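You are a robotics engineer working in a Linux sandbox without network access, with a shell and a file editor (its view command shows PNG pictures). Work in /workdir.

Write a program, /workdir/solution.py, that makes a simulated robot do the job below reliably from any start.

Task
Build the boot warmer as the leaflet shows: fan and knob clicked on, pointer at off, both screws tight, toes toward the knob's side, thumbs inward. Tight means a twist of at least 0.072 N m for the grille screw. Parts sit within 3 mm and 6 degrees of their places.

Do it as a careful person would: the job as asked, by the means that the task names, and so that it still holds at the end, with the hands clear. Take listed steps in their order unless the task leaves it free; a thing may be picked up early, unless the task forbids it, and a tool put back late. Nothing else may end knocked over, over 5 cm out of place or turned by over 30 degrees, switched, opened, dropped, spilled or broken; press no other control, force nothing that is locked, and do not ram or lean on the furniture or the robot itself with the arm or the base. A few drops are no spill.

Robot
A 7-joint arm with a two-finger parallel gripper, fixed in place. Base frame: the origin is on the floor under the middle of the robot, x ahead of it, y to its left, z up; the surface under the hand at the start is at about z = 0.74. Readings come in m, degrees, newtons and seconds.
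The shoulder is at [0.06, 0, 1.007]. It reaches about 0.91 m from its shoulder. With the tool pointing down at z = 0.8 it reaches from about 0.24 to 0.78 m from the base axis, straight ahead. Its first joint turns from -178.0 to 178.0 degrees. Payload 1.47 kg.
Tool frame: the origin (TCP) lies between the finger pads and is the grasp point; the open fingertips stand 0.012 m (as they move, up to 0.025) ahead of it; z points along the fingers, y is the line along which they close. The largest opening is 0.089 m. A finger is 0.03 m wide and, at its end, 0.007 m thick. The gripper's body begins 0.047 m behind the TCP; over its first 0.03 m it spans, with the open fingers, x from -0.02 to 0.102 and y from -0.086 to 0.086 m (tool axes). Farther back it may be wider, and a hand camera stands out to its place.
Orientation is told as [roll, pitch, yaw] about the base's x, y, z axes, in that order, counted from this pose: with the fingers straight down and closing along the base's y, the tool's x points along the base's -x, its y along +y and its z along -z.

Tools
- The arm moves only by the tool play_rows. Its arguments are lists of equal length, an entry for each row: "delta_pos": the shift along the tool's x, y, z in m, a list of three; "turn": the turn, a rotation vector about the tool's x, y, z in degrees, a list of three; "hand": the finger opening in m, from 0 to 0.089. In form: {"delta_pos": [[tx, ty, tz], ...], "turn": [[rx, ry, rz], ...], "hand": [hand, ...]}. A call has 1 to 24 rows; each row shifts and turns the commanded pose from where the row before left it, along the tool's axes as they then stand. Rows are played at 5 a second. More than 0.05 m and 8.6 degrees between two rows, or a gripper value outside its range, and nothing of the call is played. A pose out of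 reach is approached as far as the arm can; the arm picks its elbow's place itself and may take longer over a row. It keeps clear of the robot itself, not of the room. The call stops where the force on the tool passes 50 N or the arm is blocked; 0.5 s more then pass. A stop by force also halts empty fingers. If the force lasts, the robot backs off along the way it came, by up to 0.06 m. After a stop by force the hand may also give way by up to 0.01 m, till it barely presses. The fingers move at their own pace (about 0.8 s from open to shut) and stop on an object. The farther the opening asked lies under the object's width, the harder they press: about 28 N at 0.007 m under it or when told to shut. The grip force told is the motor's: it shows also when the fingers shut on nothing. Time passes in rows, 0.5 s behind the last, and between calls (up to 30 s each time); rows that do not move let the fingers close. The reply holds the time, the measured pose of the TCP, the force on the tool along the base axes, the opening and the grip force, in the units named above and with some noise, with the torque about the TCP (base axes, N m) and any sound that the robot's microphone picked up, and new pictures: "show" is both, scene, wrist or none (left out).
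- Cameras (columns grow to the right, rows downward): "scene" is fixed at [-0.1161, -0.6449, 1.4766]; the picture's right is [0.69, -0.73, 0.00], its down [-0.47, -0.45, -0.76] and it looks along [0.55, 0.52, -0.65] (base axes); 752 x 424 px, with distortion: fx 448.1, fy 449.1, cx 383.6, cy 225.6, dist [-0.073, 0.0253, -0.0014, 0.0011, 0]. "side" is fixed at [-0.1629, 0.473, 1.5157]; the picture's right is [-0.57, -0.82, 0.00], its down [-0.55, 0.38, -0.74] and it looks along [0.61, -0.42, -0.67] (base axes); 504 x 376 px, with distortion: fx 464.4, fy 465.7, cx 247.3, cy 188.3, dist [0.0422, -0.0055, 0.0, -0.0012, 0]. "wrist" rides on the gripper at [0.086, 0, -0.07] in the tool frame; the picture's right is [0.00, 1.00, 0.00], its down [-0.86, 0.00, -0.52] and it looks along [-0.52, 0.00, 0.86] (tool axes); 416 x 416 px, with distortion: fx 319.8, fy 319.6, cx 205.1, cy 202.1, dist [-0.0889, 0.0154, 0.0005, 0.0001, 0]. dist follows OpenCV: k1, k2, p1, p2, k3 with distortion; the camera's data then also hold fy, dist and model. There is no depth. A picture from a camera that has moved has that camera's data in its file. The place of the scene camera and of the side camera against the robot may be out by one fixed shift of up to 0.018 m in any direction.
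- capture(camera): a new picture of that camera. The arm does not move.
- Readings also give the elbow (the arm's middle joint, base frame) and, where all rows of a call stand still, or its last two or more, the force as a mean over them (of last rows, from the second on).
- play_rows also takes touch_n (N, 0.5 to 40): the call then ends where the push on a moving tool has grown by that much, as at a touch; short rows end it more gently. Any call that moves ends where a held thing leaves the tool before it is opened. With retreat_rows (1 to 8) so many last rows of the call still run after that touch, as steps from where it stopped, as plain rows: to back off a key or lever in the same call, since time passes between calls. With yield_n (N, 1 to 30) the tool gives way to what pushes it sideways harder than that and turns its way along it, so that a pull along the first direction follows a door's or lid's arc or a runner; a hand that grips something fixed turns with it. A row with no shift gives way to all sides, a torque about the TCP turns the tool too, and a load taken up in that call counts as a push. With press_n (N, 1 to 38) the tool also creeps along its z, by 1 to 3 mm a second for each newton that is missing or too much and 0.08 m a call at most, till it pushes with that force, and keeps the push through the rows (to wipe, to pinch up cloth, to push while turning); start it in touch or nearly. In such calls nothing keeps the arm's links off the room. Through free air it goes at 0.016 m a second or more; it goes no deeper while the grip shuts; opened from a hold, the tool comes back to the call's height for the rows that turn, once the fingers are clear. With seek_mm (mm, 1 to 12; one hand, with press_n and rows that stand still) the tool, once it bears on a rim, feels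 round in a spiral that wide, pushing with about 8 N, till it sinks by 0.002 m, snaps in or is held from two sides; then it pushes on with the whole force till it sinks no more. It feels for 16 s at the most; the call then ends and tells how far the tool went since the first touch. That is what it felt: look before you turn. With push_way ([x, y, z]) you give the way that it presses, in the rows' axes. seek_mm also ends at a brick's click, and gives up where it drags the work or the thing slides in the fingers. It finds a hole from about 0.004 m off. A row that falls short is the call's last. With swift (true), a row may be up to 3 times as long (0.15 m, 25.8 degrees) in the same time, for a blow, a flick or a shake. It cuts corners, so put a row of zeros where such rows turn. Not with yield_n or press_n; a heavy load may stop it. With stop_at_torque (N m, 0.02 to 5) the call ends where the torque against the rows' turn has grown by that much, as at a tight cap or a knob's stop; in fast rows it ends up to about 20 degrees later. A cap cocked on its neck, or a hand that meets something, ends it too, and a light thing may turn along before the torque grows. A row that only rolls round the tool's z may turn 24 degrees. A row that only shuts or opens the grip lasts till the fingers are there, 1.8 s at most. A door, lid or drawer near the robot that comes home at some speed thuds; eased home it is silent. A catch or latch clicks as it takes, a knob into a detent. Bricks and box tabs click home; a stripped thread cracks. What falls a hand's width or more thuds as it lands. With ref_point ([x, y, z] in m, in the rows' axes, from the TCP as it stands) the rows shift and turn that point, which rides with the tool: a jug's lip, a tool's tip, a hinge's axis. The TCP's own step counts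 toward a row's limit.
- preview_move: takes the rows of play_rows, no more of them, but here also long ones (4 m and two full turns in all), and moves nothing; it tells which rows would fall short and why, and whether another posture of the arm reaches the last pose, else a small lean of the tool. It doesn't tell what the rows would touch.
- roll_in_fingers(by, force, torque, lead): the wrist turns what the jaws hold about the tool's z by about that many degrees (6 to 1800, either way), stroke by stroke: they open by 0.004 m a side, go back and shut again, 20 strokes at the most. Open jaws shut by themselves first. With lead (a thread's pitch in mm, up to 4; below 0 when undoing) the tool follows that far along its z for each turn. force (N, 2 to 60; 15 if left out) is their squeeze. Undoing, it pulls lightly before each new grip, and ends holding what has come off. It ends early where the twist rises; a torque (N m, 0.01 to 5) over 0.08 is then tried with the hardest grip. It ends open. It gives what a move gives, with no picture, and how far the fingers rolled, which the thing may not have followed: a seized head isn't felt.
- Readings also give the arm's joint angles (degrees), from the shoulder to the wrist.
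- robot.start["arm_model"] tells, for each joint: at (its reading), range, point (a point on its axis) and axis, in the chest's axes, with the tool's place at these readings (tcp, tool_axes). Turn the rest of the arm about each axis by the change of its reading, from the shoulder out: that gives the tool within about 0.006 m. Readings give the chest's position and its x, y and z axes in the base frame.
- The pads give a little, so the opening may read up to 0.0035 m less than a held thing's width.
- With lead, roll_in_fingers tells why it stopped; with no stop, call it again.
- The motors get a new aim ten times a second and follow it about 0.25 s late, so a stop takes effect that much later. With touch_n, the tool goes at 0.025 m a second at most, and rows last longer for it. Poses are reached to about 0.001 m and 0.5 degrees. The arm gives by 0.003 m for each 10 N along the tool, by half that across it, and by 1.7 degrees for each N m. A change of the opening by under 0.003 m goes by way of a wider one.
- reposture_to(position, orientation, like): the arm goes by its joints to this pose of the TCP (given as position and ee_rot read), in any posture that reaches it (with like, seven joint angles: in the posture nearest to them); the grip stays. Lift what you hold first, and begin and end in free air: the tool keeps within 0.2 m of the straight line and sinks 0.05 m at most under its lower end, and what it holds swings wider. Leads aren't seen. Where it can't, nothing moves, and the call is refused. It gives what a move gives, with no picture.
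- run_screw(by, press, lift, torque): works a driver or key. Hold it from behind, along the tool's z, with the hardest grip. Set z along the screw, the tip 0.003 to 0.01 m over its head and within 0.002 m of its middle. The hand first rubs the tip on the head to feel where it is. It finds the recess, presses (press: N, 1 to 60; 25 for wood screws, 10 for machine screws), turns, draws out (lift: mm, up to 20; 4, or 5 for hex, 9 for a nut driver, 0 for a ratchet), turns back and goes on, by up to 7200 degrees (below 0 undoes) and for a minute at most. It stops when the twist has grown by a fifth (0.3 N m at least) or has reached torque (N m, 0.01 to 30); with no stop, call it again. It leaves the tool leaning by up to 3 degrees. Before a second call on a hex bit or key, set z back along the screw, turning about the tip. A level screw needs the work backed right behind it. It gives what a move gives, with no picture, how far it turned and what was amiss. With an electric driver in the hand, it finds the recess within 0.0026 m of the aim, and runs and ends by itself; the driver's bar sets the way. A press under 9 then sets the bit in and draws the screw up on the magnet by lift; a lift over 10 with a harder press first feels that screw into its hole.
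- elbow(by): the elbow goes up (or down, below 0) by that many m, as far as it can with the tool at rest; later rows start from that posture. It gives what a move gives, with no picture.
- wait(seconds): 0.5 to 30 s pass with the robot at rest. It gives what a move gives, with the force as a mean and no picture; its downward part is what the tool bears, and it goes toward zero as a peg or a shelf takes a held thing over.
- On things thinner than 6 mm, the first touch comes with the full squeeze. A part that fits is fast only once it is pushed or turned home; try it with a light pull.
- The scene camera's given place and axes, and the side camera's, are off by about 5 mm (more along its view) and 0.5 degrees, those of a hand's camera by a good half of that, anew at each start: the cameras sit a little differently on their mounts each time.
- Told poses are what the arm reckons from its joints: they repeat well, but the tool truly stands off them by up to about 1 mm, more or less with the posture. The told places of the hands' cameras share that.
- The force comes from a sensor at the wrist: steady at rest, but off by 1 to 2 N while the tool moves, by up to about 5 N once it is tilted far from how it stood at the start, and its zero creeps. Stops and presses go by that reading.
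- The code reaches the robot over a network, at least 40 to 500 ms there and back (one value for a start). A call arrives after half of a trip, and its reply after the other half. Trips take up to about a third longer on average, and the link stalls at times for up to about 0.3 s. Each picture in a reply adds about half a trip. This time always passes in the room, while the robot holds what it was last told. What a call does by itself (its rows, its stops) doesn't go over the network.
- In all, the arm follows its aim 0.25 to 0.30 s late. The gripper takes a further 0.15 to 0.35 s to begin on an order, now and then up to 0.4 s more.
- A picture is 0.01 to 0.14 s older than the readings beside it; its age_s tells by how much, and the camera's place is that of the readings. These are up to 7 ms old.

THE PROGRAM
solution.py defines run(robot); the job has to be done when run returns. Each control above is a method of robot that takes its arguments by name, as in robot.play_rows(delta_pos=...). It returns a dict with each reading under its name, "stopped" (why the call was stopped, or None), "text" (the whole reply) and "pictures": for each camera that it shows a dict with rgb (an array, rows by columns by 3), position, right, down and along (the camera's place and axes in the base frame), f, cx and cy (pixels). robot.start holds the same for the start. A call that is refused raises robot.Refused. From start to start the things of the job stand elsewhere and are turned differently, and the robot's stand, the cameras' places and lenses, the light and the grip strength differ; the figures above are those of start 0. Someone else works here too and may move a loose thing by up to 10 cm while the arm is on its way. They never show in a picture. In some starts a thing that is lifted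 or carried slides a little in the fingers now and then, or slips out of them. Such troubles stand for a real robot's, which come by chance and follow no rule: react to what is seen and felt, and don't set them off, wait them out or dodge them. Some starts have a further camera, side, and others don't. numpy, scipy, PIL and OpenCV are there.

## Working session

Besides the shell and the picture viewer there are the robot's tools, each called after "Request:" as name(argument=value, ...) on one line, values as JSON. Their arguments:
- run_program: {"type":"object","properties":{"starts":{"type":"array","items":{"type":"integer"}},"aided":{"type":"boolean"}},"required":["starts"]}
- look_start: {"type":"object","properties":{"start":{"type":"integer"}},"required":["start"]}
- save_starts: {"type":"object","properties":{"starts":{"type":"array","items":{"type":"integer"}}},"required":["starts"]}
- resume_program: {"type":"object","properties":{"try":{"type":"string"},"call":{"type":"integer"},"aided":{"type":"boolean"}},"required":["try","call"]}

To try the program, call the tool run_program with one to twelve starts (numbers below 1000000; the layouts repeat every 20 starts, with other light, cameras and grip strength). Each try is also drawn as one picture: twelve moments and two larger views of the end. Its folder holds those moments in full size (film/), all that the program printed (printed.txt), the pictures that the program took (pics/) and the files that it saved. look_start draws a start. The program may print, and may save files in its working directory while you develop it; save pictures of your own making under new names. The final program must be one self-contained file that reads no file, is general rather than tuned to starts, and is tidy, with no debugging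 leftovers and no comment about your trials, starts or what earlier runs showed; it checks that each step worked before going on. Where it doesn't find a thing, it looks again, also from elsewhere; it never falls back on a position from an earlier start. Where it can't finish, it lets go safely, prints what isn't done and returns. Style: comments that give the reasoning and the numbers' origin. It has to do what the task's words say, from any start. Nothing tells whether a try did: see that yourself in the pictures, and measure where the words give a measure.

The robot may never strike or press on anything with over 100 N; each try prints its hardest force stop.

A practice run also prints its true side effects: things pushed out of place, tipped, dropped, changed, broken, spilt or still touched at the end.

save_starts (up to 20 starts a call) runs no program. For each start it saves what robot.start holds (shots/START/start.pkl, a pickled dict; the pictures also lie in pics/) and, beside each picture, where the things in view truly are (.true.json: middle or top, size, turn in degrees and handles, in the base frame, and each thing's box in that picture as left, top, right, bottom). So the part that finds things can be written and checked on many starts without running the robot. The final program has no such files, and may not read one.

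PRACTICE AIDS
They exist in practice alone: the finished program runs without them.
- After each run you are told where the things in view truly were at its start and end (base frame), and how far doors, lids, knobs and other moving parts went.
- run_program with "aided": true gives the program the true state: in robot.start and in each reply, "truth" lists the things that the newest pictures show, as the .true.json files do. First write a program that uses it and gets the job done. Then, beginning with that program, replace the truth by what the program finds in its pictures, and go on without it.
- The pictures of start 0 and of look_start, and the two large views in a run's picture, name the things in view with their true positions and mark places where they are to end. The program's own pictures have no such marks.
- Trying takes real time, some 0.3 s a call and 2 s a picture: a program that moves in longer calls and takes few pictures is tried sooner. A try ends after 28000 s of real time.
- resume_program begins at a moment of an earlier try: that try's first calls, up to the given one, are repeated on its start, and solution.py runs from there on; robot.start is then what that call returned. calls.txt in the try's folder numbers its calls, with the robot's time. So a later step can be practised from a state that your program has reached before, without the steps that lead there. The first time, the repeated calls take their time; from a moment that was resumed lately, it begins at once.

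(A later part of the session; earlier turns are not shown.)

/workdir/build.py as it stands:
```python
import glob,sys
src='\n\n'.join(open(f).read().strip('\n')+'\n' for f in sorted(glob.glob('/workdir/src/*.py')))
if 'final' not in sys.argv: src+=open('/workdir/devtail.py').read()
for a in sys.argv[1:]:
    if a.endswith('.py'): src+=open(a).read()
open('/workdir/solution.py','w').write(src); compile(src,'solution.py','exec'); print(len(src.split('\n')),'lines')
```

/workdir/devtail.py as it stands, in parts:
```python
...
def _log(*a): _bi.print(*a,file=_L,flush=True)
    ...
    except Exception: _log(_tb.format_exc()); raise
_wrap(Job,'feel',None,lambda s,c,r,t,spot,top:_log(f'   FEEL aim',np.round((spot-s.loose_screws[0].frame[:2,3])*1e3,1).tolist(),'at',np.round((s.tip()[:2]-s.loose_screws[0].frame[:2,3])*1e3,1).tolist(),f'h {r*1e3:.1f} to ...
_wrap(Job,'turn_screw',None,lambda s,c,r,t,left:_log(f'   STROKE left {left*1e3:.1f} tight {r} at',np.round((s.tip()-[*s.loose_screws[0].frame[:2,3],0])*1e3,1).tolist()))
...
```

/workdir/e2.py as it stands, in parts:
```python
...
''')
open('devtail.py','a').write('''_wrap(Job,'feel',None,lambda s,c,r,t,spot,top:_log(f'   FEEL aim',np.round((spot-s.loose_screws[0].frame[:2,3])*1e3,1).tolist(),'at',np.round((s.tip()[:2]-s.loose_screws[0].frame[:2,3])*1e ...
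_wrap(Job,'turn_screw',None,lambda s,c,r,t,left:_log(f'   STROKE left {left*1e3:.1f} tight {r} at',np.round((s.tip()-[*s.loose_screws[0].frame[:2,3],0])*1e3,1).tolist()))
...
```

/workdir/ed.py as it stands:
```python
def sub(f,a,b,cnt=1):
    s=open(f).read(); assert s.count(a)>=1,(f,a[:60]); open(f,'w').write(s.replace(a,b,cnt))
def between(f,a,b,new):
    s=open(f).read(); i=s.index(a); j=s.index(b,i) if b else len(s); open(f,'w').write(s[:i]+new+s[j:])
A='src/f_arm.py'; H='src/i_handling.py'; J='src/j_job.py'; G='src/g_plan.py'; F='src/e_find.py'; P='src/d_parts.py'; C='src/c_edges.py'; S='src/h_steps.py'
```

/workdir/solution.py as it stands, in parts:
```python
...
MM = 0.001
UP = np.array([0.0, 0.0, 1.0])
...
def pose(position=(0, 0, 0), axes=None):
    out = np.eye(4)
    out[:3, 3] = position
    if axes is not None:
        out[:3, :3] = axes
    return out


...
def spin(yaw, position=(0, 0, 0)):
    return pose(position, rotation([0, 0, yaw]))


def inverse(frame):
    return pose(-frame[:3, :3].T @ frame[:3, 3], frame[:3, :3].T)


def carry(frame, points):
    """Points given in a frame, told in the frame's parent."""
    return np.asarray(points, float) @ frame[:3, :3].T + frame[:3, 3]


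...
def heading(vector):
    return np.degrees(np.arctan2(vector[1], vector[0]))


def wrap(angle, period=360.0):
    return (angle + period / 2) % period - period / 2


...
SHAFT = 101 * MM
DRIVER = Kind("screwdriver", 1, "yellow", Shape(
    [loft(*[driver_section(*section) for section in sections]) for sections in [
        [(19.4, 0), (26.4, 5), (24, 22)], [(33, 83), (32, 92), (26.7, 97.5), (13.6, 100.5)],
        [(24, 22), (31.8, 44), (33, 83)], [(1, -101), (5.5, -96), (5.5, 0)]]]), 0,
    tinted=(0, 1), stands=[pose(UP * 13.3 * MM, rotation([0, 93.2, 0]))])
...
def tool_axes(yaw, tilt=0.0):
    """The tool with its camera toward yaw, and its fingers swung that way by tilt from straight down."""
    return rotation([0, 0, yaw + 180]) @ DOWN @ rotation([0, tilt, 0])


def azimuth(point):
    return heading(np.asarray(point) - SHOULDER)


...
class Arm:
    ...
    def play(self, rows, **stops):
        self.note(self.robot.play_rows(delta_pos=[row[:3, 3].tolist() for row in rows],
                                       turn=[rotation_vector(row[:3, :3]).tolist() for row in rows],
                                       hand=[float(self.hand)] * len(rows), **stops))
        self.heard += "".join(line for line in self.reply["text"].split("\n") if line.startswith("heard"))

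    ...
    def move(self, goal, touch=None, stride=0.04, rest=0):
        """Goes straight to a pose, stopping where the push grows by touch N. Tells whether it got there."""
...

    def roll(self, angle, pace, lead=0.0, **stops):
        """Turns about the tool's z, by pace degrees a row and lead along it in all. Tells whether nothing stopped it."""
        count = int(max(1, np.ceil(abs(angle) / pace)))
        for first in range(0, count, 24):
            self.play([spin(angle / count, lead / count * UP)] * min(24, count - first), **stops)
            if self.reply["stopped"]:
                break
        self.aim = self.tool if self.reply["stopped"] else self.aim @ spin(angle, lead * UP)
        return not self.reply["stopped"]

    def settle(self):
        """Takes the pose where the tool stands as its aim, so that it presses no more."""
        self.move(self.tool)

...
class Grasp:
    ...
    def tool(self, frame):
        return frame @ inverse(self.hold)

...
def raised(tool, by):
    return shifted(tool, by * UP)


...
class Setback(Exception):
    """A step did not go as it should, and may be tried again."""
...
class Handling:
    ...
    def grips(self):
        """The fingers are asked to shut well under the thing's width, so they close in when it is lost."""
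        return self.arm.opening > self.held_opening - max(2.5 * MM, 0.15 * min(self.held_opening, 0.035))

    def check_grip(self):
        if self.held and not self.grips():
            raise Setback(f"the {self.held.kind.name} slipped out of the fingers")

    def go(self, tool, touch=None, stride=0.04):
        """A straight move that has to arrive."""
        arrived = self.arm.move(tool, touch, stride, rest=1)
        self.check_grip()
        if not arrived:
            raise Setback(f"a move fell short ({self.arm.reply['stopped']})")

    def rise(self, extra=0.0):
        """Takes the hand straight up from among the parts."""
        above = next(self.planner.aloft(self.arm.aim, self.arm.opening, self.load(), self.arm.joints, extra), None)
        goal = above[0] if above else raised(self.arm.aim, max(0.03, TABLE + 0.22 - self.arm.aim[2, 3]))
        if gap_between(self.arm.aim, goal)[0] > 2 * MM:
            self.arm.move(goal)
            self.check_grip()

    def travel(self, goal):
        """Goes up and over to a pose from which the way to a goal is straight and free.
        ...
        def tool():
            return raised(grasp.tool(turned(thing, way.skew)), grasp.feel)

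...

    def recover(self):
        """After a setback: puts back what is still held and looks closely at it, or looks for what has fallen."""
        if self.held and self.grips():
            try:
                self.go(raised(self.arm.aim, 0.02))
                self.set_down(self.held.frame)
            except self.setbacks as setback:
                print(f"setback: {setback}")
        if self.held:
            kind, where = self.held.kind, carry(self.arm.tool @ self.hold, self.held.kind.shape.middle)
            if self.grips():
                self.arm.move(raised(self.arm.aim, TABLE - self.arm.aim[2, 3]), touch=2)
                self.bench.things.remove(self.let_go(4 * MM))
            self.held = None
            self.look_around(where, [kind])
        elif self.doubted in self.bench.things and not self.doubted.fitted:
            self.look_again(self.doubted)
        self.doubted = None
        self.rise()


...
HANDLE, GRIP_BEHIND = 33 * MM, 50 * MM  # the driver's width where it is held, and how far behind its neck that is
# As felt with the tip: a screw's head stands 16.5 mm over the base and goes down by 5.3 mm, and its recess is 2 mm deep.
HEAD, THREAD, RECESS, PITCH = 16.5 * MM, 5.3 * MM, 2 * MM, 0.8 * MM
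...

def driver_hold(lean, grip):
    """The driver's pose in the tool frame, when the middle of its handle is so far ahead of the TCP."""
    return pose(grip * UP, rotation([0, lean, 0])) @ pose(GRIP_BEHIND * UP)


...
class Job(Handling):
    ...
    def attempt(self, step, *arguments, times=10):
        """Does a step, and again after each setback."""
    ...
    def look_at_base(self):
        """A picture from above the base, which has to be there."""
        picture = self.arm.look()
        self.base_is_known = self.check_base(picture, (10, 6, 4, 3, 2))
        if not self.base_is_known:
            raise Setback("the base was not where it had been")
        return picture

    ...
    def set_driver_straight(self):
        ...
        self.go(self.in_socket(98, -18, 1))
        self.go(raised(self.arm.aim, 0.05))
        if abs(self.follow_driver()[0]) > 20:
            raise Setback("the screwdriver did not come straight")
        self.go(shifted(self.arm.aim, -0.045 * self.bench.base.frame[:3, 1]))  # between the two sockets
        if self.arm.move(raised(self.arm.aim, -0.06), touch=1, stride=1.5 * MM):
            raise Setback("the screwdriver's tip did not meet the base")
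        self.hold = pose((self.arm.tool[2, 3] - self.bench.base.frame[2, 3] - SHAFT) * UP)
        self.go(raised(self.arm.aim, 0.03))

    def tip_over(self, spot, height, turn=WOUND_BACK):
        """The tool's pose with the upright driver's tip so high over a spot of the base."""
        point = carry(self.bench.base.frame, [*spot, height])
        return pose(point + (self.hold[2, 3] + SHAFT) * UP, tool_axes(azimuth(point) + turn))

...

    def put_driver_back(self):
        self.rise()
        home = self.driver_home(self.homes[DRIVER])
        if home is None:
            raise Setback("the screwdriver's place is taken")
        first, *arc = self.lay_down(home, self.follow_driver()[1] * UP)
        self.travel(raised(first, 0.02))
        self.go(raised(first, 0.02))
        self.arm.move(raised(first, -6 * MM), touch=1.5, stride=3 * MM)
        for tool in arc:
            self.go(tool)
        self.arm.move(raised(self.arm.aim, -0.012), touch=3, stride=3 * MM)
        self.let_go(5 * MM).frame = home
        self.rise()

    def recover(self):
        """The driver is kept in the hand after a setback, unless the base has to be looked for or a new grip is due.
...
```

```bash
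cd /workdir && grep -c "torque grew" runs/04[01]*/log.txt; grep "torque grew" runs/040_start40/log.txt | head -2 | cut -c1-330; awk '/tightened: screw/{f=1} f' runs/040_start40/log.txt | grep -B5 "STROKE" | grep -v "^--" | cut -c1-128 | sed -n '1,24p'; grep -B14 "tight True" runs/04[01]*/log.txt | cut -c24-150
```

```text
runs/040_start40/log.txt:2
runs/041_start42/log.txt:1
      #365 play21  t588 p[0.4844, -0.0506, 0.9778] [-0.1, 0.1, 116.0] F[-0.4, -0.2, -0.5] Tz0.0 op31.6/26.7 q7 57 ['stopped in row 12: the torque grew by the amount asked; the commanded pose is now the measured one']
      #520 play24  t918 p[0.5714, -0.051, 0.9775] [0.0, 0.0, -168.4] F[-0.5, -0.3, -0.6] Tz-0.01 op31.6/26.6 q7 -18 ['stopped in row 23: the torque grew by the amount asked; the commanded pose is now the measured one']
      #399 play24 T1 t641 p[0.5719, -0.0506, 0.9833] [-0.1, -0.1, -35.8] F[0.3, -0.4, 0.4] Tz0.0 op31.6/26.7 q7 -149 ["stopped i
   FEEL aim [0.0, 0.0] at [-0.3, 0.0] h 10.6 top 12.7
      #400 play1  t642 p[0.572, -0.0506, 0.9833] [-0.1, -0.1, -35.8] F[0.1, -0.3, 2.2] Tz0.0 op31.6/27.0 q7 -149 
      #401 play24  t647 p[0.5718, -0.0505, 0.9821] [0.1, -0.1, -179.8] F[-0.1, 0.1, 0.3] Tz0.0 op31.6/26.5 q7 -6 
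      #402 play21  t652 p[0.5716, -0.0507, 0.9818] [0.0, -0.2, 54.2] F[-0.6, 1.0, 0.1] Tz0.01 op31.6/26.5 q7 119 
   STROKE left 1.4 tight False at [-1.1, 0.0, 9.1]
      #412 play24 T1 t668 p[0.5716, -0.0501, 0.983] [0.0, -0.3, -35.8] F[0.5, -0.2, -0.1] Tz0.0 op31.6/26.6 q7 -149 ["stopped in
   FEEL aim [-1.2, -1.2] at [-0.7, 0.4] h 10.3 top 12.3
      #413 play1  t669 p[0.5719, -0.0501, 0.9818] [-0.1, -0.3, -35.8] F[0.0, -0.1, 0.3] Tz0.0 op31.6/26.7 q7 -149 
      #414 play24  t675 p[0.5714, -0.0503, 0.9828] [0.1, 0.0, -179.6] F[0.3, -1.1, 2.3] Tz0.0 op31.6/27.1 q7 -6 
      #415 play21  t680 p[0.5713, -0.0505, 0.9818] [-0.2, -0.1, 54.1] F[1.0, -0.5, -0.1] Tz-0.01 op31.6/27.0 q7 119 
   STROKE left 1.1 tight False at [-0.7, 0.0, 9.1]
      #421 play24 T1 t690 p[0.5731, -0.0506, 0.9832] [0.1, 0.2, -35.7] F[-0.1, -0.2, -0.5] Tz-0.01 op31.6/26.5 q7 -150 ["stopped
   FEEL aim [-0.7, 0.4] at [-1.4, 0.8] h 10.5 top 12.0
      #422 play1  t690 p[0.5731, -0.0509, 0.9828] [0.1, 0.3, -35.7] F[-0.6, -0.4, 1.2] Tz0.0 op31.6/26.5 q7 -150 
      #423 play24  t696 p[0.5726, -0.0502, 0.9826] [0.1, -0.2, -179.3] F[0.1, -1.1, -0.3] Tz-0.01 op31.6/26.8 q7 -7 
      #424 play21  t701 p[0.573, -0.0503, 0.9817] [0.3, 0.3, 54.6] F[0.2, -0.5, -0.9] Tz-0.01 op31.6/26.6 q7 119 
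   STROKE left 1.3 tight False at [-0.8, -0.3, 9.0]
      #433 play2  t714 p[0.5717, -0.0498, 0.9867] [0.3, 0.0, -35.6] F[0.0, 0.0, -0.7] Tz0.0 op31.6/27.0 q7 -150 
      #434 play24 T1 t717 p[0.5721, -0.0495, 0.9835] [-0.1, 0.2, -35.6] F[-0.1, -0.2, -0.7] Tz-0.01 op31.6/26.7 q7 -149 ["stoppe
   FEEL aim [-2.2, -0.4] at [-2.0, -0.5] h 10.8 top 12.2
      #435 play1  t718 p[0.5721, -0.0498, 0.9826] [-0.2, 0.0, -35.7] F[0.3, -0.9, -0.2] Tz-0.01 op31.6/26.5 q7 -149 
      #436 play14  t722 p[0.5717, -0.0501, 0.9828] [0.1, 0.2, 54.6] F[0.6, -1.3, 0.3] Tz0.0 op31.6/26.2 q7 119 
   STROKE left 1.6 tight False at [-0.9, -0.9, 10.1]
t-      #356 play21  t568 p[0.4842, -0.0508, 0.9783] [0.0, -0.1, 53.3] F[-1.1, -0.7, -0.1] Tz0.0 op31.6/26.6 q7 119 
t-   STROKE left -2.5 tight False at [-0.4, -0.4, 5.5]
t-      #357 play2  t569 p[0.4846, -0.0506, 0.9846] [-0.2, -0.4, 53.4] F[0.1, -0.2, -0.7] Tz0.0 op31.6/26.8 q7 119 
t-      #358 play12  t572 p[0.4849, -0.0507, 0.9849] [0.0, 0.0, -37.1] F[0.1, -0.1, -0.7] Tz0.0 op31.6/27.2 q7 -148 
t-      #359 play2  t573 p[0.4848, -0.0508, 0.9843] [0.0, 0.0, -37.0] F[0.0, -0.1, -0.6] Tz0.0 op31.6/27.0 q7 -148 
t-      #360 play2  t574 p[0.4847, -0.0509, 0.9849] [0.0, 0.0, -37.0] F[0.0, 0.0, -0.6] Tz-0.02 op31.6/27.2 q7 -148 
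t-      #361 play2  t576 p[0.4847, -0.0509, 0.9827] [0.0, 0.0, -36.5] F[0.1, 0.0, -0.7] Tz0.0 op31.6/26.6 q7 -148 
t-      #362 play24 T1 t578 p[0.4845, -0.0508, 0.9799] [0.0, 0.0, -36.6] F[0.1, -0.1, -0.6] Tz0.0 op31.6/27.0 q7 -148 ["stopped
t-   FEEL aim [-0.5, -0.0] at [-0.2, -0.2] h 7.1 top 8.4
t-      #363 play1  t579 p[0.4849, -0.0506, 0.9784] [0.0, 0.1, -36.5] F[-0.5, 0.3, -0.5] Tz0.0 op31.6/26.5 q7 -148 
t-      #364 play24  t585 p[0.4847, -0.051, 0.9782] [-0.1, 0.1, 179.3] F[-1.1, 0.0, 0.0] Tz0.0 op31.6/26.2 q7 -6 
t-      #365 play21  t588 p[0.4844, -0.0506, 0.9778] [-0.1, 0.1, 116.0] F[-0.4, -0.2, -0.5] Tz0.0 op31.6/26.7 q7 57 ['stopped i
t-      #366 play1  t589 p[0.4847, -0.0507, 0.9777] [-0.1, 0.1, 115.9] F[-0.7, 0.0, 2.1] Tz-0.01 op31.6/26.9 q7 57 
t-      #367 play1  t590 p[0.4848, -0.0506, 0.9777] [0.0, 0.1, 112.9] F[-0.4, -0.1, 2.8] Tz0.19 op31.6/26.7 q7 60 
t:   STROKE left -2.1 tight True at [-0.1, 0.2, 4.9]

t-      #511 play24  t896 p[0.5721, -0.0499, 0.9779] [0.2, -0.2, -179.4] F[-0.9, -0.7, 0.3] Tz0.0 op31.6/26.8 q7 -6 
t-      #512 play21  t901 p[0.5719, -0.05, 0.9786] [-0.1, 0.0, 54.6] F[-0.3, -0.1, 0.0] Tz-0.01 op31.6/26.9 q7 119 
t-   STROKE left -2.1 tight False at [-1.2, 0.2, 5.9]
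t-      #513 play2  t902 p[0.5712, -0.05, 0.9844] [-0.1, 0.0, 54.7] F[-0.2, 0.0, -0.8] Tz-0.01 op31.6/26.5 q7 119 
t-      #514 play12  t905 p[0.572, -0.0499, 0.9837] [-0.1, -0.1, -35.6] F[-0.2, 0.2, -0.8] Tz-0.01 op31.6/26.9 q7 -149 
t-      #515 play2  t906 p[0.5719, -0.05, 0.985] [-0.2, -0.1, -35.7] F[-0.5, -0.1, -0.9] Tz-0.01 op31.6/26.7 q7 -149 
t-      #516 play2  t908 p[0.5725, -0.051, 0.9848] [-0.2, -0.1, -35.7] F[-0.4, -0.1, -0.8] Tz0.0 op31.6/26.7 q7 -149 
t-      #517 play2  t909 p[0.5713, -0.0512, 0.9827] [-0.2, -0.1, -35.7] F[-0.1, 0.0, -0.7] Tz-0.01 op31.6/26.8 q7 -149 
t-      #518 play24 T1 t912 p[0.5718, -0.0508, 0.9788] [-0.1, -0.1, -35.7] F[-0.1, 0.2, 0.0] Tz-0.01 op31.6/26.8 q7 -149 ["stop
t-   FEEL aim [-0.5, -0.1] at [-0.1, -0.1] h 6.1 top 8.8
t-      #519 play1  t912 p[0.572, -0.0507, 0.9786] [-0.1, -0.1, -35.7] F[-0.2, 0.2, 1.8] Tz-0.01 op31.6/26.4 q7 -149 
t-      #520 play24  t918 p[0.5714, -0.051, 0.9775] [0.0, 0.0, -168.4] F[-0.5, -0.3, -0.6] Tz-0.01 op31.6/26.6 q7 -18 ['stopped
t-      #521 play1  t919 p[0.5716, -0.0511, 0.9774] [-0.1, 0.0, -168.3] F[-0.6, -0.1, 2.0] Tz-0.02 op31.6/26.9 q7 -18 
t-      #522 play1  t920 p[0.5716, -0.051, 0.9774] [0.0, 0.0, -171.3] F[-0.3, 0.0, 2.8] Tz0.15 op31.6/26.6 q7 -15 
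t:   STROKE left -3.1 tight True at [-0.3, -0.4, 4.7]

t-      #583 play2  t952 p[0.4109, 0.3431, 0.9637] [0.2, 0.0, 14.3] F[0.3, -0.2, -0.7] Tz0.01 op31.2/24.9 q7 -149 
t-      #584 play2  t953 p[0.411, 0.3434, 0.9647] [0.2, 0.0, 14.2] F[0.0, -0.2, -0.5] Tz0.0 op31.2/24.4 q7 -149 
t-      #585 play2  t954 p[0.4118, 0.3429, 0.9624] [0.2, 0.0, 14.8] F[-0.1, -0.1, -0.6] Tz0.0 op31.2/24.9 q7 -150 
t-      #586 play24 T1 t958 p[0.4117, 0.3429, 0.9577] [0.2, 0.1, 14.4] F[0.0, -0.1, 0.5] Tz0.01 op31.2/24.7 q7 -149 ["stopped i
t-   FEEL aim [0.1, -1.1] at [0.1, -0.8] h 4.8 top 7.9
t-      #587 play1  t959 p[0.4118, 0.343, 0.9577] [0.2, 0.1, 14.4] F[-0.1, -0.3, 2.7] Tz0.01 op31.2/24.2 q7 -149 
t-      #588 play24  t962 p[0.4116, 0.3431, 0.9576] [0.3, 0.2, -31.5] F[-0.1, 0.4, 1.7] Tz0.0 op31.2/25.0 q7 -103 ['stopped in 
t-      #589 play1  t962 p[0.4116, 0.3434, 0.9576] [0.2, 0.1, -31.4] F[0.0, -0.2, 2.8] Tz0.01 op31.2/24.2 q7 -103 
t-      #590 play1  t963 p[0.4117, 0.3439, 0.9576] [0.1, 0.1, -34.6] F[-0.5, -0.9, 4.6] Tz0.12 op31.2/24.5 q7 -100 
t-      #591 play1  t964 p[0.4117, 0.3443, 0.9576] [0.0, 0.0, -37.0] F[-0.5, -0.5, 4.6] Tz0.11 op31.2/25.1 q7 -97 
t-      #592 play1  t965 p[0.4116, 0.3442, 0.9576] [0.1, 0.0, -40.1] F[-0.4, -0.8, 4.8] Tz0.1 op31.2/24.3 q7 -94 
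t-      #593 play1  t966 p[0.4112, 0.3442, 0.9576] [0.2, -0.1, -43.1] F[0.0, -0.8, 4.3] Tz0.16 op31.2/25.1 q7 -91 
t-      #594 play1  t967 p[0.4111, 0.3443, 0.9576] [0.2, -0.2, -45.9] F[-0.7, -0.4, 4.4] Tz0.15 op31.2/24.5 q7 -88 
t-      #595 play1  t968 p[0.411, 0.3438, 0.9576] [0.4, 0.0, -49.0] F[-0.2, 0.1, 3.7] Tz0.21 op31.2/24.6 q7 -86 
t:   STROKE left -4.4 tight True at [-0.3, 0.4, 4.7]
```

```bash
cd /workdir && cat > e3.py <<'E'
from ed import *
between(J,'# As felt with the tip','\n\ndef driver_hold','''# As felt with the tip: a screw's head stands 12.7 mm over the base and goes down by 5.3 mm, and its recess is 2 mm deep.
HEAD, THREAD, RECESS = 12.7 * MM, 5.3 * MM, 2 * MM
TWIST = 0.15  # N m: twice the 0.072 asked for, as the wrist's reading is good to about 0.02
STROKE, WOUND_BACK = 270, 150  # degrees; three quarters of a turn bring the bit back in line with the cross
# The recess draws the tip in from about 1.2 mm. It is felt for at these places, in mm along the pads and across them.
SEARCH = [(0, 0), (1.5, 0), (-1.5, 0), (0, 1.5), (0, -1.5), (0, 0), (3, 0), (-3, 0), (1.8, 1.8), (-1.8, -1.8), (1.8, -1.8), (-1.8, 1.8)]
''')
between(A,'    def roll(','    def settle','''    def roll(self, angle, pace, **stops):
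        """Turns about the tool's z, by up to pace degrees a row. Tells whether nothing stopped it."""
        count = int(max(1, np.ceil(abs(angle) / pace)))
        for first in range(0, count, 24):
            self.play([spin(angle / count)] * min(24, count - first), **stops)
            if self.reply["stopped"]:
                break
        self.aim = self.tool if stops or self.reply["stopped"] else self.aim @ spin(angle)
        return not self.reply["stopped"]

''')
between(J,'    def tip_over(','    def put_driver_back','''    def check_length(self, lost=0.0):
        """A driver that has slid up so far that the pads are on the handle's taper sits askew, and has to be taken anew."""
        if self.hold[2, 3] - lost < GRIP_BEHIND + 10 * MM:
            self.put_driver_back()
            raise Setback("the screwdriver had slid too far in the fingers")

    def tip_over(self, spot, height, offset=(0, 0), turn=WOUND_BACK):
        """The tool's pose with the upright driver's tip so high over a spot of the base, and an offset in mm from there."""
        point = carry(self.bench.base.frame, [*spot, height])
        return pose(point + (self.hold[2, 3] + SHAFT) * UP, tool_axes(azimuth(point) + turn)) @ pose(np.array([*offset, 0]) * MM)

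    def tip(self):
        return carry(inverse(self.bench.base.frame) @ self.arm.tool @ self.hold, SHAFT * UP)

    def feel(self, spot, top, offset):
        """Lowers the tip on a screw's head that stands about as high as top. Gives the height at which it touches.

        The steps make up for the joints' sticking. The touch is light, since 1.4 N sideways would turn the driver.
        """
        if self.tip()[2] < top + 1.5 * MM:
            self.go(raised(self.arm.aim, top + 3.5 * MM - self.tip()[2]))
        for above in (3, 1.5):
            self.go(self.tip_over(spot, top + above * MM, offset))
            self.arm.aim = self.arm.tool
        self.arm.move(self.tip_over(spot, top - 0.011, offset), touch=1.2, stride=0.5 * MM)
        self.check_grip()
        return self.tip()[2]

    def feel_head(self, spot, top):
        """The height of a screw's head, felt on either side of its recess."""
        return max(self.feel(spot, top, (0, side)) for side in (3.2, -3.2))

    def set_in(self, spot, top):
        """Sets the tip into the recess, which is known by its depth. Gives the head's height as it is felt now.

        That changes where the driver slides in the fingers. The recess then draws a leaning driver straight.
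        """
        for offset in SEARCH:
            depth = top - self.feel(spot, top, offset)
            if not -MM < depth < RECESS + 1.5 * MM:
                top = self.feel_head(spot, top)
                self.check_length(HEAD - THREAD - top)
                depth = top - self.feel(spot, top, offset)
            if RECESS / 2 < depth < RECESS + 1.5 * MM:
                self.arm.move(raised(self.arm.aim, -3 * MM), touch=3, stride=0.6 * MM)
                self.go(self.tip_over(spot, self.tip()[2] - 0.5 * MM))
                return top
        raise Setback("the screw's recess was not found")

    def turn_screw(self, left):
        """A stroke, with so much of the thread left. Tells whether the screw is then tight.

        A stop takes 0.3 s, so the last turns are slow. After it the twist is read at rest, step by step.
        """
        idle = self.arm.reply["torque"][2]
        if not self.arm.roll(STROKE, 18 if left > 1.5 * MM else 6, press_n=4, stop_at_torque=0.07):
            self.arm.move(raised(self.arm.aim, -2 * MM))
            for _ in range(15):
                self.arm.roll(3, 3)
                if self.arm.reply["torque"][2] - idle > TWIST:
                    return True
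        return False

    def drive(self, seat):
        """Runs a screw down in strokes of the wrist; it takes about nine."""
        spot = seat.frame[:2, 3]
        self.travel(self.tip_over(spot, 0.04, turn=0))
        self.go(self.tip_over(spot, 0.04, turn=0))
        self.look_at_base()
        self.arm.roll(-WOUND_BACK, 24)
        top = self.feel_head(spot, HEAD + MM)
        if top > HEAD + 2 * MM:
            raise Setback("the screwdriver did not meet the screw's head where it should")
        for _ in range(15):
            top, self.fruitless = self.set_in(spot, top), 0
            tight = self.turn_screw(top - (HEAD - THREAD))
            # The joints give way till the tip is in the recess, which shows where that truly is.
            spot, top = (spot + self.tip()[:2]) / 2, min(top, self.tip()[2] + RECESS)
            self.go(raised(self.arm.aim, 0.02 if tight else 7 * MM))
            if tight:
                return
            self.check_length(HEAD - THREAD - top)
            self.arm.roll(wrap(heading(self.arm.aim[:3, 0]) - heading(self.tip_over(spot, 0, turn=0)[:3, 0])) - WOUND_BACK, 24)
        raise Setback("a screw did not come tight")

''')
sub(J,'''        self.go(raised(self.arm.aim, 0.03))

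''','''        self.go(raised(self.arm.aim, 0.03))
        self.check_length()

''')
between(J,'    def recover(self):','        else:\n            super','''    def recover(self):
        """The driver is kept in the hand after a setback, unless setbacks repeat or the base has to be looked for."""
        if self.held and self.held.kind is DRIVER and self.grips():
            self.rise()
            self.fruitless += 1
            if self.fruitless > 2 or not self.base_is_known:
                self.put_driver_back()
''')
s=open('devtail.py').read().replace("lambda s,c,r,t,spot,top:_log(f'   FEEL aim',np.round((spot-s.loose_screws[0].frame[:2,3])*1e3,1).tolist(),'at',np.round((s.tip()[:2]-s.loose_screws[0].frame[:2,3])*1e3,1).tolist(),","lambda s,c,r,t,spot,top,o:_log(f'   FEEL',o,'at',np.round((inverse(s.tip_over(spot,0))@s.arm.tool@s.hold@[0,0,SHAFT,1])[:2]*1e3,1).tolist(),")
open('devtail.py','w').write(s)
E
python3 e3.py; cat > x_d2.py <<'E'

def _go_on(j): j.attempt(j.tighten_screws,times=12); j.attempt(j.tidy)
E
python3 res.py 038_start40:202 038_start42:247 x_d2.py; python3 -c "import ast;ast.parse(open('solution.py').read())"
```

```text
2623 lines
038_start40 resume from call 201
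038_start42 resume from call 246
```

Request:
resume_program(try="038_start42", call=246)

```text
start 42: the program ran to its end; ended at 1817 s after 932 calls; force stops 0; side effects: none; picture: runs/042_start42/film.png
truly, at the start (base frame, m): filter pad middle [0.715, -0.072, 0.748], turned 75.0 degrees; fan grille middle [0.563, 0.199, 0.752], turned -50.0 degrees; scent pod middle [0.049, 0.446, 0.758], turned -93.0 degrees; boot tube middle [0.278, 0.648, 0.795], turned -152.0 degrees; drip collar middle [0.227, 0.57, 0.746], turned 144.0 degrees; boot nozzle middle [0.029, 0.545, 0.77], turned -101.0 degrees; glove tube middle [0.007, 0.642, 0.772], turned 151.0 degrees; glove nozzle middle [0.717, 0.214, 0.775], turned 155.0 degrees; scent pod middle [0.335, 0.539, 0.758], turned 151.0 degrees; boot tube middle [0.361, 0.602, 0.795], turned 67.0 degrees; drip collar middle [0.087, 0.647, 0.746], turned 152.0 degrees; boot nozzle middle [0.123, 0.492, 0.77], turned 110.0 degrees; glove tube middle [0.28, 0.73, 0.772], turned 65.0 degrees; glove nozzle middle [0.637, 0.28, 0.775], turned 175.0 degrees; fan wheel middle [0.402, 0.112, 0.752], turned -57.0 degrees; grille screw middle [0.535, 0.065, 0.75], turned -71.0 degrees
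truly, at the end (base frame, m): filter pad middle [0.445, 0.373, 0.795], turned 45.0 degrees; fan grille middle [0.446, 0.373, 0.807], turned -45.0 degrees; scent pod middle [0.049, 0.446, 0.758], turned -93.0 degrees; boot tube middle [0.278, 0.648, 0.795], turned -152.0 degrees; drip collar middle [0.227, 0.57, 0.746], turned 144.0 degrees; boot nozzle middle [0.029, 0.545, 0.77], turned -101.0 degrees; glove tube middle [0.007, 0.642, 0.772], turned 151.0 degrees; glove nozzle middle [0.717, 0.214, 0.775], turned 155.0 degrees; scent pod middle [0.335, 0.539, 0.758], turned 151.0 degrees; boot tube middle [0.361, 0.602, 0.795], turned 67.0 degrees; drip collar middle [0.087, 0.647, 0.746], turned 152.0 degrees; boot nozzle middle [0.123, 0.492, 0.77], turned 110.0 degrees; glove tube middle [0.28, 0.73, 0.772], turned 65.0 degrees; glove nozzle middle [0.637, 0.28, 0.775], turned 175.0 degrees; grille screw middle [0.475, 0.405, 0.793], turned -19.0 degrees; timer knob middle [0.557, -0.045, 0.75], turned -91.0 degrees
336 setback: the screwdriver slipped out of the fingers
686 setback: the screw's recess was not found
1115 setback: the screwdriver had slid too far in the fingers
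1642 setback: the screw's recess was not found
```

```bash
cd /workdir; grep "FEEL\|STROKE\|GAUGE\|>>>" runs/042_start42/log.txt | sed 's/   FEEL //; s/   STROKE/ ##/; s/ top / t/; s/ at / /' | tr -d ' ' | tr '\n' ' ' | sed 's/##/\n#/g; s/GAUGE/\nGAUGE/g' | cut -c1-420
```

```text
[336#257]>>>setback:thescrewdriverslippedoutofthefingers 
GAUGEG27.8 (0,3.2)[-0.7,3.1]h8.9t13.7 (0,-3.2)[0.0,-3.0]h8.9t13.7 (0,0)[1.0,-0.0]h7.0t8.9 
#left1.5tightFalse[1.7,-0.6,5.3] (0,0)[0.6,0.7]h6.5t7.3 (1.5,0)[0.6,0.1]h7.1t7.3 (-1.5,0)[-1.9,0.8]h8.6t7.3 (0,3.2)[-0.5,2.5]h8.5t7.3 (0,-3.2)[-1.0,-3.7]h8.3t7.3 (-1.5,0)[-0.8,0.9]h7.9t8.5 (0,1.5)[-0.2,0.6]h7.3t8.5 
#left1.1tightFalse[0.9,-0.3,4.8] (0,0)[-0.2,-0.6]h5.3t6.8 
#left-0.6tightFalse[0.5,-0.1,2.1] (0,0)[-0.2,-0.4]h3.8t4.1 (1.5,0)[0.3,0.9]h3.6t4.1 (-1.5,0)[-0.4,-0.2]h3.9t4.1 (0,1.5)[0.1,1.0]h3.2t4.1 (0,-1.5)[-0.1,-0.5]h3.8t4.1 (0,0)[0.3,0.3]h3.9t4.1 (3,0)[2.4,0.0]h5.0t4.1 (-3,0)[-3.4,1.0]h4.8t4.1 (1.8,1.8)[2.4,3.2]h1.1t4.1 
#left-3.3tightFalse[0.4,-0.2,-2.4] (0,0)[-0.4,0.2]h-1.2t-0.4 (1.5,0)[0.3,0.9]h-0.6t-0.4 (-1.5,0)[-0.8,0.0]h-0.5t-0.4 (0,1.5)[0.1,0.4]h-1.1t-0.4 (0,-1.5)[-0.1,-0.3]h-0.7t-0.4 (0,0)[-0.3,0.3]h-1.2t-0.4 (3,0)[3.7,0.6]h0.8t-0.4 (0,3.2)[0.7,2.6]h0.7t-0.4 (0,-3.2)[0.3,-2.2]h0.6t-0.4 (3,0)[2.7,0.3]h0.2t0.7 (-3,0)[-1.6,0.3]h-0.3t0.7 (1.8,1.8)[1.7,1.9]h0.6t0.7 (-1.8,-1.8)[-1.5,-0.6]h0.6t0.7 (1.8,-1.8)[2.6,-1.7]h0.6t0.7 (-1.8,
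GAUGEG17.8 (0,3.2)[-1.0,3.1]h10.6t13.7 (0,-3.2)[-0.2,-3.9]h10.2t13.7 (0,0)[-1.3,-0.3]h10.4t10.6 (1.5,0)[1.6,0.1]h6.4t10.6 (0,3.2)[-0.1,4.2]h8.5t10.6 (0,-3.2)[0.9,-3.4]h8.7t10.6 (1.5,0)[0.8,0.2]h7.5t8.7 
#left1.3tightFalse[3.2,2.0,3.7] (0,0)[0.8,-1.8]h5.4t5.7 (1.5,0)[1.4,0.7]h3.8t5.7 
#left-1.7tightFalse[2.9,3.0,3.4] (0,0)[0.6,0.9]h6.8t5.4 (0,3.2)[-0.5,4.2]h4.7t5.4 (0,-3.2)[-0.2,-3.1]h3.4t5.4 (0,0)[0.4,-1.2]h4.6t4.7 (1.5,0)[2.1,0.5]h3.5t4.7 
#left-2.7tightFalse[3.2,3.5,3.3] (0,0)[1.5,0.9]h4.2t4.7 (1.5,0)[1.3,0.2]h3.4t4.7 
#left-2.7tightFalse[3.4,3.4,3.3] (0,0)[1.5,-0.4]h4.1t4.7 (1.5,0)[1.3,0.1]h3.3t4.7 
#left-2.7tightFalse[3.4,4.1,3.4] (0,0)[1.2,-0.7]h6.6t4.7 (0,3.2)[-1.6,3.4]h5.8t4.7 (0,-3.2)[0.3,-3.1]h3.3t4.7 (0,0)[1.0,0.4]h2.5t5.8 
#left-1.6tightFalse[3.4,5.6,2.2] (0,0)[0.6,-0.5]h6.2t4.2 (0,3.2)[0.3,3.1]h6.1t4.2 (0,-3.2)[-0.1,-4.1]h0.0t4.2 (0,0)[-0.4,0.4]h6.2t6.1 (1.5,0)[0.3,1.3]h6.3t6.1 (-1.5,0)[-1.9,-0.2]h4.5t6.1 
#left-1.3tightFalse[5.8,5.4,-0.8] (0,0)[1.5,-0.3]h-0.3t1.2 
#left-6.2tightFalse[4.8,3.2,-1.2] (0,0)[-0.2,0.1]h3.7t0.8 (0,3.2)[-0.0,1.8]h4.2t0.8 (0,-3.2)[-0.6,1.8]h3.8t0.8 (0,0)[0.4,0.3]h4.8t4.2 (1.5,0)[2.2,-0.2]h5.7t4.2 (0,3.2)[-0.8,2.7]h4.9t4.2 (0,-3.2)[0.8,-1.6]h5.6t4.2 (1.5,0)[1.7,-0.4]h5.7t5.6 (-1.5,0)[-0.4,1.2]h3.8t5.6 
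#left-1.8tightFalse[5.5,-1.1,2.6] (0,0)[0.1,0.9]h-0.9t4.6 (0,3.2)[0.0,2.5]h-0.9t4.6 (0,-3.2)[0.8,-3.8]h-1.1t4.6 [1115#715]>>>setback:thescrewdriverhadslidtoofarinthefingers 
GAUGEG27.4 (0,3.2)[-0.6,4.0]h10.2t13.7 (0,-3.2)[-0.0,-4.1]h10.4t13.7 (0,0)[-0.3,-0.1]h9.4t10.4 
#left3.0tightFalse[0.4,0.3,7.0] (0,0)[-0.3,0.0]h7.0t9.0 
#left1.6tightFalse[0.7,0.1,6.4] (0,0)[-0.5,-0.1]h7.7t8.4 (1.5,0)[1.4,-0.2]h8.3t8.4 (-1.5,0)[-0.2,1.4]h8.1t8.4 (0,1.5)[-0.0,1.2]h7.8t8.4 (0,-1.5)[0.8,-2.1]h9.1t8.4 (0,0)[-0.1,0.3]h7.2t8.4 
#left1.0tightFalse[0.3,0.1,5.6] (0,0)[0.5,-0.2]h7.4t7.6 (1.5,0)[0.2,0.1]h7.0t7.6 (-1.5,0)[-0.5,-0.3]h7.2t7.6 (0,1.5)[-0.1,2.5]h8.3t7.6 (0,-1.5)[-0.3,-1.1]h7.8t7.6 (0,0)[-0.6,-0.5]h7.4t7.6 (3,0)[1.4,0.4]h7.4t7.6 (-3,0)[-2.8,-0.2]h8.5t7.6 (1.8,1.8)[1.7,1.1]h8.9t7.6 (0,3.2)[-0.1,3.3]h8.6t7.6 (0,-3.2)[0.5,-2.9]h8.7t7.6 (1.8,1.8)[2.2,1.2]h8.5t8.7 (-1.8,-1.8)[-2.9,-2.6]h8.7t8.7 (1.8,-1.8)[1.5,-0.7]h8.5t8.7 (-1.8,1.8)[-0.3,
#left1.3tightFalse[0.6,-0.0,5.0] (0,0)[-0.1,0.5]h6.3t7.0 (1.5,0)[1.0,0.2]h6.9t7.0 (-1.5,0)[-0.2,0.4]h5.5t7.0 
#left-0.4tightFalse[0.9,0.9,4.7] (0,0)[-0.1,-0.2]h6.6t6.7 (1.5,0)[0.0,0.5]h4.7t6.7 
#left-0.7tightTrue[0.2,1.0,4.8] [1435#927]>>>tightened:screw 
GAUGEG27.1 (0,3.2)[0.6,4.5]h12.3t13.7 (0,-3.2)[-0.1,-3.6]h12.9t13.7 (0,0)[-0.6,0.2]h12.3t12.9 (1.5,0)[1.9,0.1]h13.1t12.9 (-1.5,0)[-2.3,-0.3]h10.9t12.9 
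#left5.5tightFalse[0.7,0.7,9.2] (0,0)[-0.7,-0.1]h9.5t11.2 
#left3.8tightFalse[0.9,0.7,8.6] (0,0)[-0.2,-0.2]h10.1t10.6 (1.5,0)[0.8,-0.2]h10.5t10.6 (-1.5,0)[-3.2,-0.2]h11.8t10.6 (0,3.2)[-0.1,3.9]h11.7t10.6 (0,-3.2)[-0.2,-1.7]h10.9t10.6 (-1.5,0)[-0.6,-0.1]h8.7t11.7 
#left4.3tightFalse[0.9,0.8,8.0] (0,0)[-0.3,-0.1]h9.0t10.0 
#left2.6tightFalse[1.0,0.8,7.5] (0,0)[-0.1,0.2]h8.7t9.5 (1.5,0)[0.3,-0.2]h8.7t9.5 (-1.5,0)[-0.6,0.1]h9.3t9.5 (0,1.5)[-0.2,0.7]h9.3t9.5 (0,-1.5)[0.1,-0.8]h9.4t9.5 (0,0)[0.2,-0.4]h9.0t9.5 (3,0)[2.9,0.4]h10.5t9.5 (0,3.2)[0.5,2.4]h10.1t9.5 (0,-3.2)[-1.3,-2.5]h10.5t9.5 (3,0)[1.8,0.1]h10.2t10.5 (-3,0)[-2.8,-1.0]h10.8t10.5 (1.8,1.8)[1.9,2.9]h10.5t10.5 (-1.8,-1.8)[-2.8,-2.5]h10.5t10.5 (1.8,-1.8)[3.2,-2.2]h10.6t10.5 (-1.8,1.8
GAUGEG26.9 (0,3.2)[0.3,3.0]h10.6t13.7 (0,-3.2)[0.5,-3.7]h10.5t13.7 (0,0)[0.6,0.1]h10.4t10.6 (1.5,0)[0.3,0.3]h10.4t10.6 (-1.5,0)[-2.8,-0.4]h8.9t10.6 
#left3.2tightFalse[1.1,0.2,6.9] (0,0)[-0.6,-0.0]h7.7t8.9 
#left1.5tightFalse[1.3,0.6,6.5] (0,0)[-0.4,0.4]h7.4t8.5 
#left1.1tightFalse[1.1,0.6,5.9] (0,0)[-0.1,-0.2]h6.9t7.9 
#left0.5tightFalse[0.8,0.5,5.3] (0,0)[-0.4,0.2]h5.9t7.3 
#left-0.1tightTrue[1.3,1.1,5.1] [1786#1155]>>>tightened:screw 
```

```bash
cd /workdir && cat > e4.py <<'E'
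from ed import *
sub(J,"and its recess is 2 mm deep.\nHEAD, THREAD, RECESS = 12.7 * MM, 5.3 * MM, 2 * MM","and its recess is 2.9 mm deep.\nHEAD, THREAD, RECESS = 12.7 * MM, 5.3 * MM, 2.9 * MM")
between(J,'    def set_in(','    def turn_screw','''    def set_in(self, spot, top):
        """Sets the tip into the recess, where it touches lower than on the head. Gives the head's height as it is felt now.

        That changes where the driver slides in the fingers. A driver that leans is drawn straight by the recess.
        """
        for offset in SEARCH:
            depth = top - self.feel(spot, top, offset)
            if not -MM < depth < RECESS + MM:
                top = self.feel_head(spot, top)
                self.check_length(HEAD - THREAD - top)
                depth = top - self.feel(spot, top, offset)
            if 0.8 * MM < depth < RECESS + MM:
                if any(offset):
                    self.arm.move(raised(self.arm.aim, -4 * MM), touch=3, stride=0.8 * MM)
                    self.go(self.tip_over(spot, self.tip()[2] - MM))
                return top
        raise Setback("the screw's recess was not found")

''')
between(J,'    def drive(','    def put_driver_back','''    def drive(self, seat):
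        """Runs a screw down in some nine strokes of the wrist. Each has to take the tip down by about 0.6 mm."""
        spot, stalls = seat.frame[:2, 3], 0
        self.travel(self.tip_over(spot, 0.04, turn=0))
        self.go(self.tip_over(spot, 0.04, turn=0))
        self.look_at_base()
        self.arm.roll(-WOUND_BACK, 24)
        top = self.feel_head(spot, HEAD + MM)
        if top > HEAD + 2 * MM:
            raise Setback("the screwdriver did not meet the screw's head where it should")
        for _ in range(15):
            top = self.set_in(spot, top)
            tight = self.turn_screw(top - (HEAD - THREAD))
            end, sunk = self.tip()[:2], top - RECESS - self.tip()[2]
            self.go(raised(self.arm.aim, 0.02 if tight else 8 * MM))
            if tight:
                return
            stalls, top = stalls + 1, top - max(sunk, 0)
            if 0.2 * MM < sunk < 1.4 * MM:  # the joints give way to the recess, which shows where it truly is
                spot, stalls, self.fruitless = (spot + end) / 2, 0, 0
            self.check_length(HEAD - THREAD - top)
            if stalls > 1:
                break
            self.arm.roll(wrap(heading(self.arm.aim[:3, 0]) - heading(self.tip_over(spot, 0, turn=0)[:3, 0])) - WOUND_BACK, 24)
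        raise Setback("a screw did not go down as it was turned")

''')
E
python3 e4.py; python3 build.py; cat > dstat.sh <<'E'
grep "FEEL\|STROKE\|GAUGE\|>>> .*screw" runs/$1/log.txt | sed 's/   FEEL //; s/   STROKE/ ##/; s/ top .*//; s/ at \[[^]]*\] h/h/; s/tight False at//; s/left//' | tr -d ' ' | tr '\n' ' ' | sed 's/GAUGE/\nGAUGE/g; s/(0,0)//g' | cut -c1-${2:-900}
E
chmod +x dstat.sh
```

```text
2606 lines
```

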